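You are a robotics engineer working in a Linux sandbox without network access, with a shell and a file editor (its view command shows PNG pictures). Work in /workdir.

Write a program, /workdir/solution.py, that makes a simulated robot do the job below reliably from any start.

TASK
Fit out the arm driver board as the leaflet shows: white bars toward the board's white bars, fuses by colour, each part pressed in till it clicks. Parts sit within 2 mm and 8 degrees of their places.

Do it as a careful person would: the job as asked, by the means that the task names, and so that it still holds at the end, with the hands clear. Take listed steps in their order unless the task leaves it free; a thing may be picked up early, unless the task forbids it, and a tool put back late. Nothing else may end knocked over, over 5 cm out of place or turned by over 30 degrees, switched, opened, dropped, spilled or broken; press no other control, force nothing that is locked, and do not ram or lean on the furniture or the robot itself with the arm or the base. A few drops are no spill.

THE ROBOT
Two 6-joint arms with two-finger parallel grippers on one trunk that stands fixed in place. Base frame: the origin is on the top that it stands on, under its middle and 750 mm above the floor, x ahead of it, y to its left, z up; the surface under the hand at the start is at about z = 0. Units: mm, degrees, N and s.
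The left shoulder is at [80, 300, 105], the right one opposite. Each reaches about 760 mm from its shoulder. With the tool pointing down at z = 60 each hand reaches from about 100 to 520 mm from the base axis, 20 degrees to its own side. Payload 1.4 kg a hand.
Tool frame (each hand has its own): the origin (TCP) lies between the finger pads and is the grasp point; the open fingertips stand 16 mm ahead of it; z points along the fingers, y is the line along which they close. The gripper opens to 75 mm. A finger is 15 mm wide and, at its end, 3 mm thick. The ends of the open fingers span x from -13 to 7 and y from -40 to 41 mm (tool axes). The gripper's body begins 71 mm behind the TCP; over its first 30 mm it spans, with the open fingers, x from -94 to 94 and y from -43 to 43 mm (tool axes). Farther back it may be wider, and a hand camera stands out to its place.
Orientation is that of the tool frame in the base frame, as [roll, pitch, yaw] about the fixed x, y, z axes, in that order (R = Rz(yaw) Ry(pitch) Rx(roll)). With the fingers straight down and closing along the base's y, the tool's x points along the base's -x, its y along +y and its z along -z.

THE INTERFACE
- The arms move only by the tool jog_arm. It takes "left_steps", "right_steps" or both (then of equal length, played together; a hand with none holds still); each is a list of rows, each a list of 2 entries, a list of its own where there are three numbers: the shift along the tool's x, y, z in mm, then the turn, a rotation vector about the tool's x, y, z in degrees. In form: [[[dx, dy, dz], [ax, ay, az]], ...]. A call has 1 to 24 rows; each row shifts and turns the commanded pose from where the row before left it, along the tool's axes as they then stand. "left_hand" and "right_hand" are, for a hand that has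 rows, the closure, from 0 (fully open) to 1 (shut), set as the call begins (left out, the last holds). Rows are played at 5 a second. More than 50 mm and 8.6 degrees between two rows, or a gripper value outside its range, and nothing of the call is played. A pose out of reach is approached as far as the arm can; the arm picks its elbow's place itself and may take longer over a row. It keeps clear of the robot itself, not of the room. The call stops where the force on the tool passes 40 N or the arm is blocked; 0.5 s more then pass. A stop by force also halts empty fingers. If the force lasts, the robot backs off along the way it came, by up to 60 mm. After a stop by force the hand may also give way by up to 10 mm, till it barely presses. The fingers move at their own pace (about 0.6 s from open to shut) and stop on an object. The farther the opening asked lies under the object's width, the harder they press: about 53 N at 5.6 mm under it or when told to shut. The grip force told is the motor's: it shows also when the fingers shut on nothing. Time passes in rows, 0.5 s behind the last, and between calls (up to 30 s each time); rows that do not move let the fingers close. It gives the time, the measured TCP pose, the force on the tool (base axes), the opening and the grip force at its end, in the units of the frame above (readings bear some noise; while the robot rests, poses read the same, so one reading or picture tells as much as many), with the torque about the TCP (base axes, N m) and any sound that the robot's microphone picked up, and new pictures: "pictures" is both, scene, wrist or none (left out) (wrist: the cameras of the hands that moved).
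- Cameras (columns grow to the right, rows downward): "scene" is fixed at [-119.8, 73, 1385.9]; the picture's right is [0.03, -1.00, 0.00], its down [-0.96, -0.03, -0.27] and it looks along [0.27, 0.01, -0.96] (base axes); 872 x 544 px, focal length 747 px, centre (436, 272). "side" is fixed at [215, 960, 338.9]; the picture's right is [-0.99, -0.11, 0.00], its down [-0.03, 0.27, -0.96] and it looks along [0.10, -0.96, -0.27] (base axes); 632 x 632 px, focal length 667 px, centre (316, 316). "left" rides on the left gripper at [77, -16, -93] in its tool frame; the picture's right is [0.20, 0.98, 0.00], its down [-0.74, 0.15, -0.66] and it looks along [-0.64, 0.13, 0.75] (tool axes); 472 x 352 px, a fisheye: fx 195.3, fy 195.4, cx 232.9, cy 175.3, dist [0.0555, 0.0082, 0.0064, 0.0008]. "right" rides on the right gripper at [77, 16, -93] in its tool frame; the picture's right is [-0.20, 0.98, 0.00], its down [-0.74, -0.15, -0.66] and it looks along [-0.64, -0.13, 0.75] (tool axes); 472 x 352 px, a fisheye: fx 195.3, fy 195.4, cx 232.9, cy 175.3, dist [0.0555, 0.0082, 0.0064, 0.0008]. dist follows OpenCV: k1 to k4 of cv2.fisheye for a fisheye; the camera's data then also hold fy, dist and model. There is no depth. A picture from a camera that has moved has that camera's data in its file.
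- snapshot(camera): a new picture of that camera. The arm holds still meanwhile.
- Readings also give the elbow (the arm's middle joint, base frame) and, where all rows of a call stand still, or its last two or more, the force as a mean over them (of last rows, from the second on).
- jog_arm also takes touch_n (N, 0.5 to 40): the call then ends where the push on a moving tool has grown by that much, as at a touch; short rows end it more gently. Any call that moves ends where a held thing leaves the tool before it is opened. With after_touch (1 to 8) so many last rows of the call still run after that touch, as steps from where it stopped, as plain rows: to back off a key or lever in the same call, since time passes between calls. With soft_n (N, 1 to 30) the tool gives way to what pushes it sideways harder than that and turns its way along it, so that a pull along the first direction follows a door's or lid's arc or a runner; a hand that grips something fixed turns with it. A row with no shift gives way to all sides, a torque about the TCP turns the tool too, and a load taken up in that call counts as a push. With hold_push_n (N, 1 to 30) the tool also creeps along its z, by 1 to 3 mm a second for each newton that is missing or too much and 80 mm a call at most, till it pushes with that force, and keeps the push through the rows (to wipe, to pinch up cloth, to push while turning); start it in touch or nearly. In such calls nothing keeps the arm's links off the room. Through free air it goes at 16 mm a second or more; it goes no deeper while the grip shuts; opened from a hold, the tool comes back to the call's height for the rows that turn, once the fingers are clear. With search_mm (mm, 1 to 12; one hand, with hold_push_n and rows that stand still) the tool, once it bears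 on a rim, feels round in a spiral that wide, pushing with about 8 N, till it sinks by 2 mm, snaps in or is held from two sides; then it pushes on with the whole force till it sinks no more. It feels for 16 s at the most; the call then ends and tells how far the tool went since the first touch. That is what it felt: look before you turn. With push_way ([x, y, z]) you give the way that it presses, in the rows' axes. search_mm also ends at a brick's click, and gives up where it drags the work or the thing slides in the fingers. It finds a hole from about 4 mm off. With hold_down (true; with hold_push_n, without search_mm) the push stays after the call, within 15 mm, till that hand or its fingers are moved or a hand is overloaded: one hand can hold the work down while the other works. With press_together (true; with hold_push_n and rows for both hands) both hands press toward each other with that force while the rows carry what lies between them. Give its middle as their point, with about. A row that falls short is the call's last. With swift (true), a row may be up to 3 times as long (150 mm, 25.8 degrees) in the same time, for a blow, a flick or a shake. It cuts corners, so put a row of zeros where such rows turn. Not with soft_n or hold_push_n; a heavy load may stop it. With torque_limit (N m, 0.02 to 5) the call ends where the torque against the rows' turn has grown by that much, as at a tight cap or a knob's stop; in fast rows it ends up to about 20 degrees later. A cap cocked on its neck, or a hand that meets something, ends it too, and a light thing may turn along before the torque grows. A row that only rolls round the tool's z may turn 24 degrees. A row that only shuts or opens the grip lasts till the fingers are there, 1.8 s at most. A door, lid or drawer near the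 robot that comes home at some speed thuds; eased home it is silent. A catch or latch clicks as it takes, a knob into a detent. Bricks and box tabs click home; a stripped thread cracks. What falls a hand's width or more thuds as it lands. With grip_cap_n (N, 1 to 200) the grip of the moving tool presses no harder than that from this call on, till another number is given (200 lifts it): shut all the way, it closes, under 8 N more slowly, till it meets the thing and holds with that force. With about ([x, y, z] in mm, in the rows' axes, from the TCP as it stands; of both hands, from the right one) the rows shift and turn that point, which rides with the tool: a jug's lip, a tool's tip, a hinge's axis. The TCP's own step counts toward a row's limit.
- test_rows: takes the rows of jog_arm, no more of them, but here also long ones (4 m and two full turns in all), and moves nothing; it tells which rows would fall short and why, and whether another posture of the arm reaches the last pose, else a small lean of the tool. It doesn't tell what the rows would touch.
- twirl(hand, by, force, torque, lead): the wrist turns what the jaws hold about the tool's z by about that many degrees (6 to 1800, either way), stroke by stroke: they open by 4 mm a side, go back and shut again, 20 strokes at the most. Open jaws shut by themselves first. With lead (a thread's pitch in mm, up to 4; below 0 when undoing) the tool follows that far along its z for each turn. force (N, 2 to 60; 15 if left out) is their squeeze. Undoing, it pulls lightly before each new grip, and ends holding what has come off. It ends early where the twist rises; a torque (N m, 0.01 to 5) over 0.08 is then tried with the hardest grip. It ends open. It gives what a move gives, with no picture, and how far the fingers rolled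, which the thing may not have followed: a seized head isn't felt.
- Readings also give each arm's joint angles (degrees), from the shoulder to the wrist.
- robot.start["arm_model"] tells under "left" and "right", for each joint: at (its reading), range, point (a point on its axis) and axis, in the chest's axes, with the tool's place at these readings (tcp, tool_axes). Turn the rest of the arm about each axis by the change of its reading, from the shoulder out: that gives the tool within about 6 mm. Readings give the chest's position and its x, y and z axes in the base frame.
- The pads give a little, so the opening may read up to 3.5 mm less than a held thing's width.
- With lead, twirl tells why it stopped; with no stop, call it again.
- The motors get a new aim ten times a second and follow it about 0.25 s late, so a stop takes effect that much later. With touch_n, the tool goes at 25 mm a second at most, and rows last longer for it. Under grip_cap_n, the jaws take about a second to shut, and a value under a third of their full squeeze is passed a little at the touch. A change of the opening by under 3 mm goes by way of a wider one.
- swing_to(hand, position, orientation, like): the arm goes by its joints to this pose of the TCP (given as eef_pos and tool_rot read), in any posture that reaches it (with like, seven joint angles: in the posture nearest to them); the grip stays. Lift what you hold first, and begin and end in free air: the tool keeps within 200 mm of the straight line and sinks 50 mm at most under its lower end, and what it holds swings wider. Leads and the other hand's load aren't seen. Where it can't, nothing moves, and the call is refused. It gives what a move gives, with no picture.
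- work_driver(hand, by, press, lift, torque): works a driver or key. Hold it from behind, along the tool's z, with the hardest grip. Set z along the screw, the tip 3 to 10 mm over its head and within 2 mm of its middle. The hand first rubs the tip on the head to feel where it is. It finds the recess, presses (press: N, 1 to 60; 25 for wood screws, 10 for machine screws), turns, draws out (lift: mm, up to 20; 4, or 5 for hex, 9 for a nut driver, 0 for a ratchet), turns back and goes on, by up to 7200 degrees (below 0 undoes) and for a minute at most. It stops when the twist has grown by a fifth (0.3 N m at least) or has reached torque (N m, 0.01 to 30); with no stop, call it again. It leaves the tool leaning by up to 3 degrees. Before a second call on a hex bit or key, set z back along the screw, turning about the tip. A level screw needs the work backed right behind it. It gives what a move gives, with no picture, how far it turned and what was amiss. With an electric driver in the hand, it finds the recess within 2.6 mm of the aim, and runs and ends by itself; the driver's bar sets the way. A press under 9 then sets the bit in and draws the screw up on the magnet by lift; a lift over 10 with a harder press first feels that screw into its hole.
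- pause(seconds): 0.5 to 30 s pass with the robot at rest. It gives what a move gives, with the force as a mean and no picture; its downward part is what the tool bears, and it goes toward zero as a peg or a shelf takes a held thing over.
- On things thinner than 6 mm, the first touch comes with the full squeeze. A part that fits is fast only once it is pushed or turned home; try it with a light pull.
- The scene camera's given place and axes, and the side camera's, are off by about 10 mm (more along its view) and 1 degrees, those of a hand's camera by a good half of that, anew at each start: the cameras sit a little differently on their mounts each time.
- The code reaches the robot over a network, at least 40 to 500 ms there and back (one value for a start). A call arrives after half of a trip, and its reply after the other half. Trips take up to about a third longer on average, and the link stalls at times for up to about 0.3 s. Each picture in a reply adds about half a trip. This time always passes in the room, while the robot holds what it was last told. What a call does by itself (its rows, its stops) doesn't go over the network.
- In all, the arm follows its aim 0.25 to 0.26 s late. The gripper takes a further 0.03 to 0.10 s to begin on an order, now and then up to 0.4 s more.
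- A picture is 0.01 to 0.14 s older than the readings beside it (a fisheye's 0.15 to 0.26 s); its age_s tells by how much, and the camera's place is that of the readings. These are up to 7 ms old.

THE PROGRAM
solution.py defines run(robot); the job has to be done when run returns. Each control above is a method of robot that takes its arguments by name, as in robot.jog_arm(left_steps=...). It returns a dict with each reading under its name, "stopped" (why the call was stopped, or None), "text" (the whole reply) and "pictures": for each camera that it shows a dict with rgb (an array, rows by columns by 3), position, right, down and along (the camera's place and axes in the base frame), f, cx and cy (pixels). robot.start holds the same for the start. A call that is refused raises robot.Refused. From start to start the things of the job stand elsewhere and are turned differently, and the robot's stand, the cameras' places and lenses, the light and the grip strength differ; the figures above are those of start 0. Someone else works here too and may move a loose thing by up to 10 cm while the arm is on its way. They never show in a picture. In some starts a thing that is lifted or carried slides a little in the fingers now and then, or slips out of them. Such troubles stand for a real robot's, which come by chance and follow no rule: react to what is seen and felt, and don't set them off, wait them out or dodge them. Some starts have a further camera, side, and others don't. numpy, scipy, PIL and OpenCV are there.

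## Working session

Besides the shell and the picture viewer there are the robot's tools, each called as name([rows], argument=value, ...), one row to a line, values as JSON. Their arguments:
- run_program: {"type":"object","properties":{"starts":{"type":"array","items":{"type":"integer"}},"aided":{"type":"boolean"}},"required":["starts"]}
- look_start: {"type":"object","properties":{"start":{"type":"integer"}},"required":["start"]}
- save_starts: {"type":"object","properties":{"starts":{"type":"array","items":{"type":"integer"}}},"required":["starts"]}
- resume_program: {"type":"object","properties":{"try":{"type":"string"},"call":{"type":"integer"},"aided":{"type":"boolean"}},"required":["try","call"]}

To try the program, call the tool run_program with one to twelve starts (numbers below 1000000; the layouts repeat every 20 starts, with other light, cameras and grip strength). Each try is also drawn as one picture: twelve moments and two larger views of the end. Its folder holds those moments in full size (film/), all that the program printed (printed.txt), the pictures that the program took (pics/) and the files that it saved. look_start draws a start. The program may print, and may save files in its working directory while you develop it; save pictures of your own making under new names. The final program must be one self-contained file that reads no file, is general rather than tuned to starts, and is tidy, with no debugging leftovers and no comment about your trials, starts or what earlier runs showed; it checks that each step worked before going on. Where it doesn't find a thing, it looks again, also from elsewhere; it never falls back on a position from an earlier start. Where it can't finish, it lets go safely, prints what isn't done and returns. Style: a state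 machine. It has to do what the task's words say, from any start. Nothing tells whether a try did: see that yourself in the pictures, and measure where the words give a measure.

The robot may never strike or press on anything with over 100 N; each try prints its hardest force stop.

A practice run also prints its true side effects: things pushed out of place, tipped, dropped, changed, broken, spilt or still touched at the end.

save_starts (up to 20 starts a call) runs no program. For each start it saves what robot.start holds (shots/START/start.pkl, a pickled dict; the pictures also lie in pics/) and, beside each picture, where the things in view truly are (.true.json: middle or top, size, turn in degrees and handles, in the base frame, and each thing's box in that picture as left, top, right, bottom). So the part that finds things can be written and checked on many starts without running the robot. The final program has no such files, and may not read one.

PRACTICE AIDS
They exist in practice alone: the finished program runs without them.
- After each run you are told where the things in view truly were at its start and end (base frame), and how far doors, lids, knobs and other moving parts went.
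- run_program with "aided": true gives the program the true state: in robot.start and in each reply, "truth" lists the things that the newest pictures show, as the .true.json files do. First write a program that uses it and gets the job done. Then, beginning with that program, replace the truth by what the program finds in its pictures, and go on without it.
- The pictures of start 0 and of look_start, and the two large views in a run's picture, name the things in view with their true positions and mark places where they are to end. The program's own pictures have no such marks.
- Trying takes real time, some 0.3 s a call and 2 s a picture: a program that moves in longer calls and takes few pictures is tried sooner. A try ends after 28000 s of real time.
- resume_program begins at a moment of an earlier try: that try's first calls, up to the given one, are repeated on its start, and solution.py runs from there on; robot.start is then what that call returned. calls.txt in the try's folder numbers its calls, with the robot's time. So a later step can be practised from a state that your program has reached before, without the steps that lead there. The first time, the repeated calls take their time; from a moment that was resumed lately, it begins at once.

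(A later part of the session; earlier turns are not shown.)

```bash
cd /workdir; cat src/j_job.py
```

```text
# -------------------------------------------------------------------- the job

class Job:
    """The state machine.  Each state is a method that returns the next state, or None at the end."""

    PATIENCE = 30    # setbacks for each seat
    SECONDS = 12000  # for the whole job
    SLIPS = exp6([(x, 0, z, 0, turn * DEG, 0) for x, z, turn in ((0, 0, 0), (0, 4, 0), (4, 1, 0), (-4, 3, 0),
                                                                  (4, -4, 0), (0, 1, 12), (0, 1, -12))])

    def __init__(self, robot):
        self.calibration = Calibration({side: given_mount(robot.start, side) for side in SIDES})
        self.world, self.mover = World(self.calibration), Mover(robot, self.calibration)
        self.planner, self.arms, self.ear = Planner(self.mover, self.world), self.mover.arms, self.mover.ear
        self.troubles = Stopped, Blocked, robot.Refused, ValueError, cv2.error
        self.kind = self.part = self.plan = self.board = self.target = self.last_seen = None
        self.holder = self.held = self.width = self.watcher = None
        self.parked, self.setbacks, self.failed, self.missed, self.doubtful = set(), Counter(), [], [], []
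        self.tries = self.reviews = 0

    def run(self):
        state = self.survey
        while state:
            if self.setbacks[self.kind] > 4 * self.PATIENCE or self.arms[0].reply["time_s"] > self.SECONDS:
                state = self.abandon
            state = self.step(state)
        missing = [seat.kind.name for seat in self.world.seats if not seat.taken]
        print("Not fitted: " + ", ".join(missing) if missing else "All parts are fitted.")

    def step(self, state):
        try:
            return state()
        except self.troubles as trouble:
            self.setback(f"{state.__name__}: {trouble}")
            return self.recover

    # ---- helpers

    def setback(self, reason, weight=1):
        print(f"{self.kind.name if self.kind else 'table'}: {reason}")
        self.setbacks[self.kind] += weight

    def given_up(self, kind):
        return self.setbacks[kind] > self.PATIENCE * (np.sqrt(len(kind.seats)) if kind else 1)

    def survey_terrain(self, without=None):
        self.mover.terrain = self.world.terrain(without)

    def park(self, arm):
        if arm.side not in self.parked:
            out = 1 if arm.side == "left" else -1
            self.mover.travel(arm, arm.joints(tool_pose((250, 480 * out, 170), 45 * out * DEG, -20 * DEG))[0])
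            self.parked.add(arm.side)

    def use(self, arm):
        """Gets the other arm out of the way."""
        self.watcher = None
        self.parked.discard(arm.side)
        self.park(self.mover.other(arm))

    def nearest_arm(self, point):
        return min(self.arms, key=lambda arm: np.linalg.norm(point - ARM_FOOT[arm.side]) + 100 * (arm.side in self.parked))

    def cover(self, arm, points, count, distances=(200, 380)):
        """Takes pictures that together show the points well."""
        self.use(arm)
        seen, views = np.zeros(len(points)), []
        for _ in range(count):
            q, cameras = self.mover.vantages(arm, points, distances, 5000)
            gain = (np.exp(-2 * seen) * (1 - np.exp(-2 * self.mover.sharpness(arm, cameras, points) ** 2))).sum(1)
            views.append(self.mover.look_from_best(arm, q, gain / gain.max(), 10))
            seen += self.mover.sharpness(arm, views[-1].T, points) ** 2
            self.world.register(views[-1])
        return views

    def study_board(self, arm, views, count):
        """Looks at the board from postures unlike those so far."""
        self.use(arm)
        for _ in range(count):
            points = apply(self.world.place(self.world.board), grid((-80, 81), (-60, 61), 40, 15).reshape(-1, 3))
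            q, cameras = self.mover.vantages(arm, points.mean(0)[None], (150, 330))
            known = [view.q for view in views if view.side == arm.side] + [arm.q]
            novelty = np.linalg.norm(q[:, None] - known, axis=2).min(1)
            sharpness = np.minimum(self.mover.sharpness(arm, cameras, points), 0.9).mean(1)
            views.append(self.mover.look_from_best(arm, q, sharpness + 0.4 * np.minimum(novelty, 1.2)))
            self.world.register(views[-1])

    def look_closely(self, point, radius):
        """Takes two steep, near pictures from different sides of what lies around a point."""
        arm, views, ring = self.nearest_arm(point), [], point + radius * sphere(12) * (1, 1, 0.4)
        self.use(arm)
        for steepest in (0.92, 0.75):
            q, cameras = self.mover.vantages(arm, point[None], (90, 230), 6000)
            eyes = cameras[:, :3, 3]
            distance = np.linalg.norm(eyes - point, axis=1)
            ways = (eyes - point) / distance[:, None]
            shown = (self.mover.sharpness(arm, cameras, ring) > 0).mean(1) + self.mover.terrain.in_sight(point, eyes)
            scores = 2 * shown + np.minimum(130 / distance, 1) + 2 * np.minimum(ways[:, 2], steepest)
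            for view in views:
                way = (view.T[:3, 3] - point) / np.linalg.norm(view.T[:3, 3] - point)
                scores += np.minimum(np.linalg.norm(ways - way, axis=1), 0.7)
            views.append(self.mover.look_from_best(arm, q, scores, 12))
            self.world.register(views[-1])
        self.world.refresh(views)
        return [view.hide(*view.fingers, 4) for view in views]

    def carry(self, arm, held):
        """Notes which arm has the part, and the part's pose in its tool's frame."""
        for each in self.arms:
            each.load = apply(held, self.kind.corners) if each is arm else np.zeros((0, 3))
        self.holder, self.held = arm, held

    def in_hand(self, slack=1):
        """The hold on the part as it is now."""
        return Hold(self.holder, Grasp(inv(self.held), self.width, slack=slack), self.width, 0)

    def slipped(self):
        """Whether the part is no longer held as it was when the plan was made."""
        distance, angle = gap_between(inv(self.plan.put.grasp.T), self.held)
        return distance > 4 or angle > 6 * DEG or self.holder.gap < self.width - 3.2

    def grip(self, hold, T):
        """Shuts the fingers on the part at T.  Returns its pose in the tool's frame, or None if they missed."""
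        arm, grasp = hold.arm, hold.grasp
        error = log6(inv(arm.T) @ T @ grasp.T)
        self.dev("at", arm.T, T @ grasp.T) #DEV
        if np.linalg.norm(error[:3]) > 4.5:
            self.setback("the fingers did not get to their place")
        else:
            arm.stay(5, gap=0)
            self.dev("grip", "gap %.1f of %.1f" % (arm.gap, grasp.width)) #DEV
            if -3.2 < arm.gap - grasp.width < 1.8:
                return exp6(error * (1, 0, 1, 0, 1, 0)) @ inv(grasp.T)
            self.setback(f"the fingers stopped at {arm.gap:.1f} mm, not at {grasp.width:.1f} mm")
        self.leave(arm, hold.gap)
        return None

    def lift(self, **options):
        return self.holder.slide(UP @ self.holder.T, free=False, **options)

    def leave(self, arm, gap):
        """Opens the fingers and draws them back.  Returns the view from there."""
        arm.stay(3, gap=gap)
        return arm.slide(arm.T @ BACK, free=False, still=2, pictures="wrist")

    def see_held(self, view, doubt=1.0, scenery=(), others=()):
        """Measures the part's pose in the hand.  It may have slid, but stays flat against the pads."""
        tool, pads, views = view.fingers[1], shift(z=10), [view, *others]

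        def fitted(held, mm, degrees):
            return fit(views, self.kind.model, tool @ held, carried_spread(inv(pads) @ held, mm, degrees),
                       ((2, 3), (1, 6)), [view.fingers, *scenery], stiffness=2, wobble=[0] + [0.25] * len(others))

        found = fitted(self.held, doubt * np.array([0.4, 0.2, 0.4]), doubt * np.array([0.4, 1, 0.4]))
        slid = max((fitted(pads @ slip @ inv(pads) @ self.held, (3, 0.4, 3), (0.7, 8, 0.7)) for slip in self.SLIPS),
                   key=lambda each: each.explained)
        self.dev("held", found, tool @ self.held, slid) #DEV
        surely = slid.explained > 1.1 * found.explained + (10 if others else 45)
        self.carry(self.holder, inv(tool) @ (slid if surely else found).T)

    def see_board(self, view, T):
        """Measures the board's pose past the fingers and the part at T.  Returns the fit, or None."""
        found = self.world.board.match(view.hide(*view.fingers, 4).hide(self.kind.model, T, 4), self.board, 0.15)
        self.dev("board", found, self.board) #DEV
        if found:
            self.board = found.T
        return found

    def watch(self, arm, T):
        """The watcher's view of a part at T, if there is one, with its camera set right by the board."""
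        if not self.watcher:
            return []
        view = self.watcher.stay(1, pictures="wrist")
        view = view.hide(*view.fingers, 4).hide(Model(hand_solids(arm.side, arm.gap)[-2:]), arm.T, 4)
        return self.world.pinned(view, view.hide(Model(finger_solids(arm.gap)), arm.T, 5).hide(self.kind.model, T, 5), self.board)

    def see_both(self, view, watched=True):
        """Measures the board and the part over it; False if the board is not there any more."""
        before, T = self.board, view.fingers[1] @ self.held
        if not self.see_board(view, T) or gap_between(before @ self.plan.goal, self.board @ self.plan.goal)[0] > 8:
            return False
        others = self.watch(self.holder, T) if watched else []
        self.see_held(view, 2.5 if others else 0.7, [(self.world.board.model, self.board)], others)
        self.dev("offset", self.offset() / spread(1, 1)) #DEV
        return True

    def see_offered(self, view, T, across, along):
        """Measures the pose of the part in the other hand; it is within some mm of T across and along the sight."""
        giver, sight = self.holder, pose(turns([self.kind.middle(T) - view.T[:3, 3]], 1)[0])
        view, start = view.hide(palm_model(giver.gap), T @ inv(self.held), 6), T
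        sigma = carried_spread(sight @ pose(T[:3, :3]) @ shift(*-self.kind.centre), (across, across, along), 1.2)
        for levels in (((3, 3), (2, 4)), ((2, 2), (1, 6))):
            fingers = Model(finger_solids(giver.gap)), T @ inv(self.held)
            found = fit([view], self.kind.model, start, sigma, levels, [view.fingers, fingers], stiffness=2)
            T = found.T
        self.dev("offered", found, start) #DEV
        return T

    def offset(self):
        """Of the part in hand from its seat."""
        return log6(inv(self.board @ self.plan.goal) @ self.holder.T @ self.held)

    def over_seat(self, height, x=0.0, y=0.0):
        """The tool's pose with the part's pins at a height over their socket."""
        return self.board @ self.plan.goal @ shift(x, y, self.kind.travel + height) @ inv(self.held)

    def aim(self):
        """Where to set the pins: at the offset that is likeliest to fit, given those that did not."""
        offsets = grid((-3, 3.1), (-3, 3.1), 0.3).reshape(-1, 3)[:, :2]

        def fits(others):
            return np.exp(-(np.linalg.norm(offsets[:, None] - np.reshape(others, (-1, 2)), axis=-1) / 1.3) ** 3)

        belief = np.exp(-(offsets ** 2).sum(1) / 2) * (1 - 0.7 * fits(self.missed)).prod(1)
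        return offsets[(fits(offsets) @ belief).argmax()]

    def free_seats(self):
        return [seat for seat in self.world.seats if seat.kind is self.kind and not seat.taken]

    # ---- states: finding things

    def survey(self):
        """Finds the board, the trays, the leaflet and the parts, and calibrates the arms by them."""
        world, views = self.world, []
        self.survey_terrain()
        for arm, out in zip(self.arms, (1, -1)):
            if arm.gap < arm.OPEN - 2:
                self.park(arm)
                arm.stay(3, gap=arm.OPEN)
            points = grid((90, 600), (-40, 640), 35, 10).reshape(-1, 3) * (1, out, 1)
            views += self.cover(arm, points[np.linalg.norm(points - ARM_FOOT[arm.side], axis=1) > 70], 7)
            if not arm.measured:
                arm.find_fingers(views[-7:])
                arm.note_lens()
        if not world.complete():
            self.setback("the board or a tray was not found", 8)
            return self.finish if self.given_up(self.kind) else self.survey
        world.refresh(views)
        leaflet = find_leaflet([view.hide(*view.fingers, 8) for view in views])
        world.leaflet = world.leaflet if leaflet is None else leaflet
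        self.survey_terrain()
        for arm in self.arms[::-1]:
            self.study_board(arm, views, 3)
        world.refresh(views)
        world.spot_parts([view.hide(*view.fingers, 8) for view in views], (70, 620), np.add(world.sides(), (-80, 80)))
        return self.choose

    def choose(self):
        """Takes a part of the first step of the leaflet that is not done."""
        if self.doubtful:
            return self.inspect
        kinds = [seat.kind for seat in self.world.seats if not seat.taken and not self.given_up(seat.kind)]
        if not kinds:
            return self.review
        self.kind = min(kinds, key=lambda kind: (kind.step, self.setbacks[kind] // 8))
        parts = [part for part in self.world.parts if part.kind is self.kind]
        if not parts:
            self.setback("none is in sight", 5)
            return self.survey
        self.part = min(parts, key=lambda part: (part.misses, -part.score))
        return self.locate

    def locate(self):
        """Measures the part and its neighbours from near."""
        world, part = self.world, self.part
        if self.given_up(self.kind):
            return self.choose
        self.survey_terrain()
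        views = self.look_closely(part.middle, part.kind.radius + 8)
        if not world.measure(part, views, self.mover.terrain):
            self.setback("it is not where it was")
            world.parts.remove(part)
            self.last_seen = part.middle
            return self.search
        for other in world.near(part.middle, 110):
            if other is not part and not world.measure(other, views, self.mover.terrain):
                if np.linalg.norm(other.middle - part.middle) < 0.8 * (other.kind.radius + part.kind.radius):
                    world.parts.remove(other)
        return self.decide

    def search(self):
        """Looks all over the table around the place where the part was last."""
        world, (x, y) = self.world, self.last_seen[:2, None] + (-135, 135)
        self.survey_terrain()
        views = self.cover(self.nearest_arm(self.last_seen), grid(x, y, 20, 10).reshape(-1, 3), 4, (160, 300))
        world.refresh(views)
        world.spot_parts([view.hide(*view.fingers, 5) for view in views], x, y)
        return self.survey if self.kind in world.dropped and world.wanted(self.kind) > 0 else self.choose

    def find_board(self):
        """Looks for the board from higher up, with the part in hand."""
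        self.setback("the board is not where it was")
        points = apply(self.world.place(self.world.board), grid((-170, 171), (-150, 151), 30, 15).reshape(-1, 3))
        self.cover(self.holder, points, 2, (240, 380))
        return self.route

    # ---- states: moving a part

    def decide(self):
        """Chooses a grasp on the part.  If none leads to its seat, the part is first tipped or dragged."""
        part, planner = self.part, self.planner
        self.survey_terrain(part)
        picks = planner.picks(part.kind.grasps, part.T)
        if not picks and part.misses < 2:
            picks = planner.picks([replace(grasp, slack=1) for grasp in part.kind.grasps], part.T)
        if not picks or part.misses > 3:
            return self.drag
        for pick in picks:
            pick.cost += sum(pick.arm is other.arm and pick.grasp.T[:3, 1] @ other.grasp.T[:3, 1] > 0.9
                             for other in self.failed)
        self.plan = planner.plan(part.kind, part.T, sorted(picks, key=lambda pick: pick.cost), self.free_seats())
        if not self.plan:
            self.setback("no way to its seat as it lies", 2)
            pick = min(picks, key=lambda pick: pick.cost - 4 * min(lean_of(part.T @ pick.grasp.T), 0.55))
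            self.plan = planner.anywhere(part.kind, pick)
        self.dev("plan", self.plan) #DEV
        return self.pick

    def drag(self):
        """Draws the part a little way with the shut fingertips on its top."""
        part, tip = self.part, (0, 0, TIP)
        self.setback("it cannot be taken where it lies", 2)
        part.misses = 0
        arm, start, way = self.planner.drag(part)
        self.survey_terrain()
        self.use(arm)
        self.mover.travel(arm, arm.joints(start @ BACK)[0], gap=0, still=3)
        arm.slide(start @ shift(z=-18))
        arm.halt_over(start, 5)
        arm.settle(start, tip, 1, 3)
        arm.slide(shift(*way) @ arm.T, 4, free=False, still=2, lead=arm.give(arm.q, tip, way / 16 - (0, 0, 3)))
        arm.lower(-10 / arm.lever(arm.T))
        arm.slide(UP @ arm.T, free=False)
        part.T, part.exact = shift(*way / 2) @ part.T, False
        return self.locate

    def pick(self):
        """Checks from just over the part that it is still there, takes it and lifts it."""
        part, hold = self.part, self.plan.pick
        arm, kind = hold.arm, part.kind
        self.survey_terrain()
        self.use(arm)
        view = self.mover.travel(arm, arm.joints(part.T @ hold.grasp.T @ BACK)[0], gap=hold.gap, still=3, pictures="wrist")
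        found = fit([view], kind.model, part.T, carried_spread(pose(part.T[:3, :3]), (2.5, 2.5, 0.7), (1, 1, 2.5)),
                    ((2, 4), (1, 6)), [*self.world.scenery(part), view.fingers], stiffness=2)
        self.dev("hover", found, part.T) #DEV
        if found.agreement < 0.3 or found.explained < 120 or gap_between(part.T, found.T)[0] > 7:
            self.setback("it has moved")
            return self.locate
        part.T, part.misses, self.failed = found.T, part.misses + 1, self.failed + [hold]
        target = part.T @ hold.grasp.T
        on_floor = self.mover.terrain.height(apply(target, finger_points(hold.grasp.width))).min() < 1.5
        arm.slide(target @ shift(z=-18))
        arm.halt_over(target, 5)
        arm.settle(target, (0, 0, TIP), 0.4 + 0.08 * (hold.gap - hold.grasp.width), 3.5 * on_floor)
        held = self.grip(hold, part.T)
        if held is None:
            return self.locate
        self.world.parts.remove(part)
        self.carry(arm, held)
        self.width = hold.grasp.width
        self.survey_terrain()
        self.ear.clicked = False
        self.see_held(self.lift(still=2, pictures="wrist"), 3)
        return self.route

    def route(self):
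        """Chooses what to do with the part as it is held now."""
        if self.holder.gap < 0.6:
            return self.lose
        self.survey_terrain()
        if self.holder.gap < self.width - 3.2 or self.given_up(self.kind):
            self.setback("it cannot go on as it is held", 2)
            return self.let_go
        self.plan = self.planner.plan(self.kind, self.part.T, [self.in_hand()], self.free_seats())
        self.dev("plan", self.plan) #DEV
        if not self.plan:
            self.setback("no way to its seat as it is held", 2)
            return self.let_go
        if self.plan.station is not None:
            return self.hand_over
        return self.insert if self.plan.seat else self.set_down

    def hand_over(self):
        """One hand holds the part out, and the other takes it."""
        giver, hold = self.holder, self.plan.put
        taker, play = hold.arm, hold.grasp.width + 9
        self.use(giver)
        self.see_held(self.mover.travel(giver, giver.joints(self.plan.station @ inv(self.held))[0], still=2, pictures="wrist"))
        distance, angle = gap_between(inv(self.plan.pick.grasp.T), self.held)
        if distance > 4 or angle > 6 * DEG or giver.gap < self.width - 3.2:
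            self.setback("it has slid in the fingers", 0.5)
            return self.route
        self.parked.clear()
        T = giver.T @ self.held
        view = self.mover.travel(taker, taker.joints(T @ hold.grasp.T @ shift(z=-70))[0], gap=play, still=3, pictures="wrist")
        T = self.see_offered(view, T, 3, 0.7)
        T = self.see_offered(taker.halt_over(T @ hold.grasp.T, 26, still=2, pictures="wrist"), T, 1.2, 0.4)
        taker.settle(T @ hold.grasp.T, (0, 0, TIP), 0.5)
        held = self.grip(hold, T)
        if held is None:
            taker.slide(taker.T @ BACK)
            return self.route
        self.carry(taker, held)
        self.width, opening = hold.grasp.width, self.width + 9
        giver.stay(3, gap=opening)
        giver.slide(giver.T @ shift(z=-70), free=False)
        self.see_held(taker.stay(1, pictures="wrist"), 3)
        return self.route

    def set_down(self):
        """Puts the part down on free ground."""
        arm, goal = self.holder, self.plan.goal
        self.use(arm)
        self.see_held(self.mover.travel(arm, arm.joints(UP @ goal @ inv(self.held))[0], still=2, pictures="wrist"))
        if arm.gap < 0.6:
            return self.lose
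        arm.halt_over(goal @ inv(self.held), 5)
        arm.settle(goal @ inv(self.held), self.held[:3, 3], 3, 1.5)
        self.part = Part(self.kind, goal, self.part.score)
        self.world.parts.append(self.part)
        self.carry(None, None)
        self.leave(arm, self.plan.put.gap)
        return self.locate

    def let_go(self):
        """Puts the part down wherever that can be done."""
        self.plan = self.planner.anywhere(self.kind, self.in_hand())
        return self.set_down

    def lose(self):
        """Notes that the part has fallen."""
        self.setback("it slipped out of the fingers")
        self.world.dropped.add(self.kind)
        self.last_seen = self.holder.T[:3, 3]
        self.carry(None, None)
        return self.survey if self.last_seen[2] > 250 else self.search

    # ---- states: fitting a part

    def insert(self):
        """Carries the part over its seat and measures both."""
        arm, world = self.holder, self.world
        self.use(arm)
        self.board = expected = world.place(world.board)
        view = self.mover.travel(arm, arm.joints(self.over_seat(30))[0], still=2, pictures="wrist")
        found = self.see_board(view, view.fingers[1] @ self.held)
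        if not found:
            return self.find_board
        self.board = world.learn(world.board, view, found)
        self.see_held(view, 1, [(world.board.model, self.board)])
        self.tries, self.missed = 0, []
        distance, angle = gap_between(expected @ self.plan.goal, self.board @ self.plan.goal)
        if distance < 8 and angle < 5 * DEG and not self.slipped():
            return self.post_watcher
        self.setback("the board or the part has shifted", 0.5)
        return self.route

    def post_watcher(self):
        """Brings the free hand to where its camera shows the part and its seat from another side."""
        watcher, tool = self.mover.other(self.holder), self.over_seat(3)
        self.survey_terrain()
        q, scores = self.planner.lookouts(self.holder, tool, apply(tool @ self.held, self.kind.corners))
        self.parked.discard(watcher.side)
        self.watcher = watcher
        if not self.mover.go_to_best(watcher, q[scores > 0.15], scores[scores > 0.15], 14):
            self.use(self.holder)
        self.dev("lookout", "%d, best %.2f, at %s" % (len(q), scores.max(initial=0), (watcher.T @ watcher.mount)[:3, 3] - tool[:3, 3])) #DEV
        return self.approach

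    def approach(self):
        """Brings the pins to just over their socket."""
        self.holder.halt_over(self.over_seat(0), 7, still=2, pictures="wrist")
        return self.align

    def align(self):
        """Measures the part against its socket, and sets the wrist so that the pins will meet their slots."""
        arm = self.holder
        self.tries += 1
        if not self.see_both(arm.view()):
            self.setback("the board has moved")
            self.lift()
            return self.route
        error = self.offset()
        if self.slipped() or self.tries > 10:
            self.setback("it has to be held otherwise", 0.5)
            self.lift()
            return self.let_go if self.tries > 10 else self.route
        rise = error[2] - self.kind.travel
        if np.linalg.norm(error[:2]) > 6 or rise > 16 or np.linalg.norm(error[3:5]) > 4 * DEG:
            arm.slide(shift(z=max(18 - rise, 4)) @ arm.T, free=False)
            return self.approach
        if rise < 4:
            arm.lower((rise - 7) / arm.lever(arm.T))
        self.target = self.over_seat(0, *self.aim())
        arm.trim(self.target, self.held[:3, 3], 0.45)
        return self.press

    def press(self):
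        """Presses the part in: harder only if it is seen to have entered its socket."""
        arm, board, pins, down = self.holder, self.board, self.held[:3, 3], -self.board[:3, 2]
        self.dev("aim", "%s left %s" % (self.aim(), (arm.miss(self.target, pins) * (0, 0, 0, 240, 170, 57))[3:])) #DEV
        view = arm.lower(arm.miss(self.target, pins)[1], pins, 22 * down, pictures="wrist")
        self.dev("push", "offset %s force %s" % (self.offset() / spread(1, 1), arm.reply[arm.side + "_force"])) #DEV
        if not self.ear.clicked and self.see_both(view, watched=False):
            error = self.offset()
            self.missed.append(error[:2])
            if error[2] < self.kind.travel - 1.3 and np.linalg.norm(error[:2]) < 2:
                arm.press_on(pins, 8 * down)
                self.dev("more", "offset %s force %s" % (self.offset() / spread(1, 1), arm.reply[arm.side + "_force"])) #DEV
        self.board = board
        arm.lower(0)
        if self.ear.clicked:
            return self.release
        self.setback("it did not click", 0.5)
        arm.lower((self.offset()[2] - self.kind.travel - 8) / arm.lever(arm.T), pictures="wrist")
        return self.release if self.ear.clicked else self.align

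    def release(self):
        """Lets go of the part and checks that it stays in its seat."""
        arm, seat, world = self.holder, self.plan.seat, self.world
        self.carry(None, None)
        self.failed, self.doubtful = [], [seat]
        world.mark(seat, True)
        view = self.leave(arm, self.plan.put.gap)
        view = view.hide(*view.fingers, 3)
        views = world.pinned(view, view, self.board) + self.watch(arm, self.board @ seat.T)
        if self.ear.clicked and world.shows_fitted(views, self.board, seat):
            self.doubtful = []
        self.ear.clicked = False
        return self.choose

    def inspect(self):
        """Takes a close look at a seat that is in doubt.  If its part is not right, that counts as a loose one."""
        seat, world = self.doubtful.pop(), self.world
        self.survey_terrain()
        for _ in range(2):
            self.last_seen = seat.kind.middle(world.place(world.board) @ seat.T)
            views = self.look_closely(self.last_seen, 60)
            board = world.place(world.board)
            views = [pinned for view in views for pinned in world.pinned(view, view, board)]
            if not views or world.shows_fitted(views, board, seat):
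                return self.choose
        self.kind = seat.kind
        self.setback("it is not in its seat", 3)
        world.mark(seat, False)
        world.dropped.add(seat.kind)
        return self.search

    def recover(self):
        """Frees the hands after a stop, and goes on with whatever is in hand."""
        for arm in sorted(self.arms, key=lambda arm: (arm is self.holder, -arm.T[2, 3])):
            if arm.adrift:
                arm.resync()
            if arm is self.holder and self.ear.clicked and self.plan and self.plan.seat:
                return self.release
            at_work = arm.T[2, 3] < 65 or gap_between(*(each.T for each in self.arms))[0] < 80
            with contextlib.suppress(Stopped):
                if at_work and arm is self.holder:
                    self.lift()
                elif at_work and arm is not self.watcher:
                    self.leave(arm, min(arm.gap + 6, arm.OPEN))
            self.mover.ease(arm)
        if self.holder:
            return self.route
        return self.choose if self.world.complete() else self.survey

    # ---- states: the end

    def review(self):
        """Looks over all the seats once more."""
        world = self.world
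        if self.reviews == 2:
            return self.finish
        self.reviews += 1
        self.survey_terrain()
        views = self.look_closely(world.place(world.board)[:3, 3] + (0, 0, 30), 105)
        board = world.place(world.board)
        views = [pinned for view in views for pinned in world.pinned(view, view, board)]
        self.doubtful = [seat for seat in world.seats if seat.taken and not world.shows_fitted(views, board, seat)]
        return self.inspect if self.doubtful else self.finish

    def finish(self):
        """Takes both hands clear."""
        self.survey_terrain()
        for arm in sorted(self.arms, key=lambda arm: -arm.T[2, 3]):
            self.park(arm)

    def abandon(self):
        """Puts down what is held and takes the hands clear, as far as that can be done."""
        with contextlib.suppress(*self.troubles):
            if self.holder:
                self.let_go()
                self.set_down()
        with contextlib.suppress(*self.troubles):
            self.finish()


def run(robot):
    Job(robot).run()
```

```bash
cd /workdir; cat src/h_world.py src/g_parts.py
```

```text
# ---------------------------------------------------------------------- world

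@dataclass(eq=False)
class Part:
    """A loose part.  Until it has been seen from near, only its place counts, not its turn."""
    kind: Kind
    T: np.ndarray
    score: float
    exact: bool = False
    misses: int = 0  # how often the fingers have failed to get it where it lies

    @property
    def middle(self):
        return self.kind.middle(self.T)


@dataclass(eq=False)
class Seat:
    """A part's place on the board."""
    kind: Kind
    T: np.ndarray
    taken: bool = False


class World:
    """What is known of the things on the table."""

    POLE = [disc("", 0, 0, 52, 0, 60)[1], disc("", 0, 0, 36, 0, 300)[1]]
    TRAY_EDGE = Model(TRAY_RIM + [TRAY_CARD])
    CELL = 3.0

    def __init__(self, calibration):
        self.calibration, self.kinds = calibration, leaflet_order()
        self.seats = [Seat(kind, T) for kind in self.kinds for T in kind.seats]
        self.trays = (Landmark("modules tray", modules_tray_solids(), ("pink",), 10),
                      Landmark("fuse tray", fuse_tray_solids(), ("pink",), 11))
        self.leaflet, self.parts, self.dropped = None, [], set()
        self.model_board()

    def fitted_board(self, without=None):
        """The solids of the board with the parts in it."""
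        solids = board_solids()
        for seat in self.seats:
            if seat.taken and seat is not without:
                solids += [(":".join([ink, seat.kind.name, *rest]), corners)
                           for material, corners in moved(seat.T, seat.kind.solids)
                           for ink, *rest in [material.split(":")] if corners[:, 2].max() > 26]
        return solids

    def model_board(self):
        self.board = Landmark("board", self.fitted_board(), ("pcb", "socket", "red", "yellow", "purple", "orange"), 19)

    def mark(self, seat, taken):
        seat.taken = taken
        self.model_board()

    def wanted(self, kind):
        """How many more loose parts of a kind there must be than are known."""
        return sum(seat.kind is kind and not seat.taken for seat in self.seats) - sum(part.kind is kind for part in self.parts)

    def place(self, landmark):
        return self.calibration.place(landmark.name)

    def refresh(self, views):
        """Gives views their cameras' poses by the newest calibration."""
        for view in views:
            T = self.calibration.camera(view.side, view.q, view.way)
            view.T, view.fingers = T, (view.fingers[0], T @ inv(view.T) @ view.fingers[1])

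    def complete(self):
        return all(self.place(landmark) is not None for landmark in (self.board, *self.trays))

    def learn(self, landmark, view, found):
        """Takes a landmark's fit to a view into the calibration.  Returns its pose as the view then shows it."""
        seen, before = inv(view.T) @ found.T, self.place(landmark)
        self.calibration.add(view, landmark.name, found)
        self.calibration.solve()
        self.refresh([view])
        if before is not None and landmark in self.trays:
            self.carry(before, self.place(landmark))
        return view.T @ seen

    def register(self, view):
        """Looks for the board and the trays in a view and learns from them."""
        for landmark in (self.board, *self.trays):
            if found := landmark.find(view.hide(*view.fingers, 4 if view.sure else 12), self.place(landmark)):
                self.learn(landmark, view, found)

    def carry(self, before, after):
        """The parts in a tray go along with it."""
        for part in self.parts:
            if (abs(apply(inv(before), [part.middle])[0, :2]) < TRAY_BOTTOM[1][-1, :2]).all():
                part.T = after @ inv(before) @ part.T

    def fixtures(self):
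        """The board and the trays, as models with their poses."""
        pairs = [(landmark.model, self.place(landmark)) for landmark in (self.board, *self.trays)]
        pairs += [(self.TRAY_EDGE, self.place(tray)) for tray in self.trays]
        return [(model, T) for model, T in pairs if T is not None]

    def scenery(self, without=None):
        return self.fixtures() + [(part.kind.model, part.T) for part in self.parts if part.exact and part is not without]

    def sides(self):
        """The table is known between these y; beyond the trays and the parts lie other things."""
        edges = [apply(self.place(tray), TRAY_BOTTOM[1])[:, 1] for tray in self.trays if self.place(tray) is not None]
        if len(edges) < 2:
            return 0, 0
        edges = np.hstack(edges + [part.middle[1] + (-30, 30) for part in self.parts if part.exact])
        return edges.min() - 15, edges.max() + 15

    def terrain(self, without=None):
        low, high = self.sides()
        obstacles = [*self.POLE, box("", (720, 800), (-950, 950), (0, 300))[1],
                     box("", (10, 800), (high, 950), (0, 88))[1], box("", (10, 800), (-950, low), (0, 42 if low else 88))[1]]
        leaflet = self.leaflet if self.leaflet is not None else flat_pose(455, 0, -90 * DEG) @ np.diag([4, 1, 1, 1])
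        obstacles += [apply(leaflet, corners) for corners in LEAFLET_SLICES]
        obstacles += [apply(T, corners) for model, T in self.scenery(without) for corners in model.solids]
        obstacles += [disc("", *part.middle[:2], part.kind.radius + 3, 0, 38)[1]
                      for part in self.parts if not part.exact and part is not without]
        floors = [(self.place(tray), TRAY_BOTTOM) for tray in self.trays] + [(self.place(self.board), PCB)]
        return Terrain([apply(T, corners) for T, (_, corners) in floors if T is not None], obstacles)

    def colour_maps(self, views, cells, terrain):
        """For each kind: how much of its colour the views show over each cell of the table."""
        inks = sorted({ink for kind in self.kinds for ink in kind.colours})
        maps, weights, fixtures = np.zeros((len(self.kinds),) + cells.shape[:2], np.float32), 0.15, self.fixtures()
        for view in views:
            weight = view_weight(view, cells + (0, 0, 10), terrain)
            if weight.any():
                patch = Patch(view, cells[weight > 0][::7], 30)
                marks = np.zeros(view.image.shape[:2] + (len(inks),), np.float32)
                marks[patch.low[1]:, patch.low[0]:][:patch.height, :patch.width] = evidence(
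                    patch.image, inks, patch.backdrops(fixtures))
                for total, kind in zip(maps, self.kinds):
                    image = np.maximum(marks[..., [inks.index(ink) for ink in kind.colours]].max(-1), 0)
                    total += weight * view.sample(cells + (0, 0, 0.6 * kind.height), image)[0]
                weights = weights + weight
        return (maps / weights).astype(np.float32)

    def spot_parts(self, views, x, y):
        """Finds anew the parts that lie within a rectangle of the table; on the board, only those that were dropped."""
        self.parts = [part for part in self.parts if not (x[0] < part.middle[0] < x[1] and y[0] < part.middle[1] < y[1])]
        terrain, cells, found = self.terrain(), grid(np.add(x, (-30, 30)), np.add(y, (-30, 30)), self.CELL), []
        cells[..., 2] = terrain.floor[terrain.cells(cells)]
        low, high = self.sides()
        beyond = (cells[..., 1] < low) | (cells[..., 1] > high)
        ground = (terrain.layers[terrain.cells(cells)][..., 0] < 10) | beyond
        for side in SIDES:
            ground &= (abs(cells - ARM_FOOT[side])[..., :2] > (52, 108)).any(-1)
        for kind, colour in list(zip(self.kinds, self.colour_maps(views, cells, terrain)))[::-1]:
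            free = ground | (cells[..., 2] > 10) & (kind in self.dropped)
            for part in self.parts + [part for part in found if part.score > 60]:
                free &= np.linalg.norm((cells - part.middle)[..., :2], axis=-1) > part.kind.radius + 3
            size = 0.35 * kind.radius / self.CELL
            blobs = (smooth(colour * free, size) - 1.5 * smooth(colour * free, 3 * size)) * free * (1 - 0.7 * beyond)
            peaks = np.flatnonzero((blobs == cv2.dilate(blobs, np.ones((17, 17)))) & (blobs > 0.02))
            count = max(self.wanted(kind), 0) + 2 + (kind in self.dropped)
            if any(seat.kind is kind and not seat.taken for seat in self.seats):
                found += [self.check_spot(kind, views, cells.reshape(-1, 3)[peak], blobs.ravel()[peak], terrain)
                          for peak in peaks[np.argsort(-blobs.ravel()[peaks])][:count]]
        self.found = found #DEV
        for part in sorted(found, key=lambda part: -part.score):
            weakest = min((other.score for other in self.parts if other.kind is part.kind), default=0)
            if part.score > (4 if self.wanted(part.kind) > 0 else 0.4 * weakest + 15) and not self.near(part.middle, 20):
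                self.parts.append(part)

    def identify(self, kind, views, point, reach, terrain, without=None):
        """The best fit of a part around a point, or None if that is a fitted one.  On the board it may lie high."""
        spot = np.r_[point[:2], terrain.floor[terrain.cells(point)]]
        found = max((kind.identify(views, spot + (0, 0, rise), reach, self.scenery(without))
                     for rise in ((0, 8, 16) if spot[2] > 10 else (0,))), key=lambda each: each.explained)
        fitted = [seat.kind.middle(self.place(self.board) @ seat.T) for seat in self.seats if seat.taken]
        return None if any(np.linalg.norm(middle - kind.middle(found.T)) < 11 for middle in fitted) else found

    def check_spot(self, kind, views, spot, strength, terrain):
        """A part at a spot that has its colour, scored by how well its model suits the best views."""
        weights = np.array([view_weight(view, spot + [[(0, 0, 12)]], terrain).item() for view in views])
        best = [views[i] for i in np.argsort(-weights)[:3] if weights[i] > 0.25 * weights.max()]
        found = best and self.identify(kind, best, spot, 12, terrain)
        if not found:
            return Part(kind, shift(*spot), 0)
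        return Part(kind, found.T, strength * max(found.agreement, 0) * found.explained)

    def measure(self, part, views, terrain):
        """Finds a part's pose from near views, and tells whether that worked."""
        kind = part.kind
        views = [view for view in views if view.share_seen(apply(part.T, kind.corners)) > 0.7]
        found = views and self.identify(kind, views, part.middle, 16, terrain, part)
        if not found:
            return False
        colour = kind.looks.colour_share(views, found.T, self.fixtures())
        dprint("   measure %s %s ag %.2f ex %.0f col %.2f tilt %.0f" % (kind.name, kind.middle(found.T), found.agreement, found.explained, colour, np.arccos(found.T[2, 2]) / DEG)) #DEV
        if found.agreement < 0.25 or found.explained < 180 or colour + 0.5 * (found.agreement - 0.25) < 0.15:
            return False
        rise = terrain.height(apply(found.T, kind.corners)).min()
        sight = np.mean([kind.middle(found.T) - view.T[:3, 3] for view in views], 0)
        part.T, part.exact = shift(*sight * (-rise / sight[2] if rise < 4 else 0)) @ found.T, True
        return True

    def pinned(self, view, bare, board):
        """The view in a list, with its camera set right by the board as `bare` shows it; empty if it does not."""
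        found = self.board.match(bare, board, 0.15)
        self.dev("pinned", found, board) #DEV
        if not found or gap_between(found.T, board)[0] > 15:
            return []
        view.T = board @ inv(found.T) @ view.T
        return [view]

    def shows_fitted(self, views, board, seat):
        """Whether views show a seat's part right down in it and the right way round."""
        kind, T, scenery = seat.kind, board @ seat.T, [(Model(self.fitted_board(seat)), board)]
        views = [view for view in views if view.share_seen(apply(T, kind.corners)) > 0.4]
        if not views:
            return False
        right, reverse = (fit(views, kind.model, T @ turn, spread((0.6, 0.6, 3), 1), ((2, 3), (1, 6)), scenery, 2, 0.3)
                          for turn in (np.eye(4), flat_pose(0, 0, np.pi)))
        self.dev("seated", right, T) #DEV
        dprint("      reverse ag %.2f ex %.0f" % (reverse.agreement, reverse.explained)) #DEV
        reversed_ = kind.keyed and reverse.explained > 1.1 * right.explained and reverse.agreement > right.agreement
        return right.agreement > 0.35 and (inv(T) @ right.T)[2, 3] < 3.3 and not reversed_

    def near(self, point, reach):
        return [part for part in self.parts if np.linalg.norm((part.middle - point)[:2]) < reach]


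def view_weight(view, points, terrain):
    """How sharply and how steeply a view shows a grid of points; zero where they are hidden."""
    rays = view.T[:3, 3] - points
    distance = np.linalg.norm(rays, axis=-1)
    shown = view.sample(points)[1] & terrain.in_sight(points, view.T[:3, 3])
    return shown * (view.focal[0] * rays[..., 2] / distance ** 2) ** 2


# ---------------------------------------------------------------------- parts

@dataclass
class Faces:
    """Two opposite faces of a part that the fingers can close on, along one of its axes."""
    axis: int
    width: float
    middle: tuple
    depths: tuple            # how far the fingertips may reach past the middle, the best first
    cost: float = 0.0
    leans: tuple = (0, 180)  # of the fingers, from coming straight down against `up`
    deepest: float = np.inf  # no point of the fingers gets farther than this under the middle
    up: tuple = (0, 0, 1)


@dataclass(eq=False)
class Grasp:
    """The tool's pose in a part's frame."""
    T: np.ndarray
    width: float
    cost: float = 0.0
    slack: int = 0           # 1 once the part is held so, when less is asked of its margins


def grasps_on(faces):
    points, up = finger_points(faces.width), np.array(faces.up, float)
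    for lean, turn, (rank, depth) in itertools.product(range(-165, 181, 15), (1, -1), enumerate(faces.depths)):
        closing = turn * np.eye(3)[faces.axis]
        R = np.c_[np.cross(up, closing), closing, -up] @ rot(1, lean * DEG)
        T = pose(R, faces.middle) @ shift(0.3 * depth, 0, depth - TIP)
        lift = max(((faces.middle - apply(T, points)) @ up).max() - faces.deepest, 0)
        if faces.leans[0] <= abs(lean) <= faces.leans[1] and lift < 3:
            yield Grasp(pose(p=lift * up) @ T, faces.width, faces.cost + 0.3 * rank + 0.1 * lift)


class Kind:
    """A kind of part: how it looks, how it can be held and where it goes on the board."""

    ANY_TURN = turns(sphere(60), 20)

    def __init__(self, step, name, solids, colours, faces, seats, socket_top, ups=((0, 0, 1),)):
        self.step, self.name, self.solids, self.colours, self.model = step, name, solids, colours, Model(solids)
        self.looks = Looks(solids, sorted({material.split(":")[0] for material, _ in solids}))
        self.centre, self.corners, self.radius = self.looks.centre, self.looks.corners, self.looks.radius
        self.grasps = [grasp for pair in faces for grasp in grasps_on(pair)]
        self.seats, self.usual = [shift(*seat) for seat in seats], turns(ups[:1], 36)
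        self.travel = socket_top - seats[0][2]
        self.keyed = any(material == "white" for material, _ in solids)
        self.ups, self.height = ups, np.ptp(self.corners @ ups[0])
        self.core = max(self.model.solids, key=lambda corners: np.prod(np.ptp(corners, axis=0))).mean(0)
        self.flips = [shift(*self.core) @ pose(rot(axis, np.pi)) @ shift(*-self.core) for axis in range(3)]

    def middle(self, T):
        return apply(T, [self.centre])[..., 0, :]

    def identify(self, views, spot, reach, scenery):
        """The fit that best explains the views, of a part that lies within reach of a spot."""
        def fitted(T):
            return fit(views, self.model, T, spread(3, 10), ((2, 3), (1, 6)), scenery, stiffness=2, wobble=0.6)

        marked = [self.looks.marks(view, spot + (0, 0, 12), reach + 2, scenery) for view in views]
        fits = [fitted(T) for R, count in ((self.usual, 3), (self.ANY_TURN, 4))
                for T in self.looks.search(marked, self.looks.lying(R, spot), reach)[:count]]
        best = max(fits, key=lambda found: found.explained)
        return max([best] + [fitted(best.T @ flip) for flip in self.flips], key=lambda found: found.explained)


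def fuse_kind(colour, x):
    faces, ups = [Faces(1, 4.5, (0, 0, 14.5), (4, 2), leans=(0, 45))], ((0, 1, 0), (0, -1, 0))
    for up in ups:
        faces += [Faces(0, 18.4, (0, 0, z), (1.5,), cost, (0, 45), 1.5, up) for z, cost in ((9, 0.2), (7.5, 0.2), (13, 0.4))]
        faces.append(Faces(2, 18.8, (0, 0, 9.4), (1.5,), 1.0, (0, 45), 1.5, up))
    return Kind(4, colour + " fuse", fuse_solids(colour), (colour,), faces, [(x, -47.6, 19.3)], 24.9, ups)


def leaflet_order():
    """The kinds of part, in the order of the leaflet's steps."""
    dark = ("glass", "navy", "slate")
    display = [Faces(0, 33.8, (0, 0, 12.7), (4, 2.5)), Faces(1, 32.8, (0, 0, 12.7), (4, 2.5)),
               Faces(1, 26, (0, 0, 8), (2,), 0.3, (135, 180))]
    processor = [*(Faces(1, 23.5, (x, 0, 12.7), (4, 2.5), abs(x) / 20) for x in (0, -14, 14)),
                 Faces(0, 55, (0, 0, 12.7), (4, 2.5), 1.0)]
    driver = [Faces(0, 16.8, (0, 3.8, 22), (5, 3), 0, (0, 105), 7), Faces(1, 16, (0, 3.8, 22), (5, 3), 0.2, (0, 105), 7),
              Faces(0, 25.9, (0, 0, 12.7), (4, 2.5), 0.2), Faces(1, 33, (0, 0, 12.7), (4, 2.5), 0.2)]
    relay = [Faces(axis, width, (0, 0, z), (6, 3), 0.2 * (1 - axis) + 0.1 * (z != 25))
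             for axis, width in enumerate((22.5, 15.5)) for z in (14, 25, 29)]
    plug = [Faces(axis, width, (0, 0, z), (5, 2.5), 0.2 * (1 - axis) + 0.1 * (z != 18))
            for axis, width in enumerate((21.5, 13.5)) for z in (11, 18)]
    return [Kind(2, "display", display_solids(), dark, display, [(3, -5.6, 17.4)], 23),
            Kind(2, "processor", processor_solids(), dark, processor, [(-56, -5.6, 17.4)], 23),
            Kind(3, "driver", driver_solids(), ("purple",), driver, [(x, 41.24, 17.8) for x in DRIVER_X], 23),
            *map(fuse_kind, ("red", "blue", "yellow"), FUSE_X),
            Kind(5, "plug", plug_solids(), ("green",), plug, [(x, -47.6, 16.8) for x in PLUG_X], 24.9),
            Kind(6, "relay", relay_solids(), ("orange",), relay, [(x, -5.6, 17.2) for x in RELAY_X], 25.4)]
```

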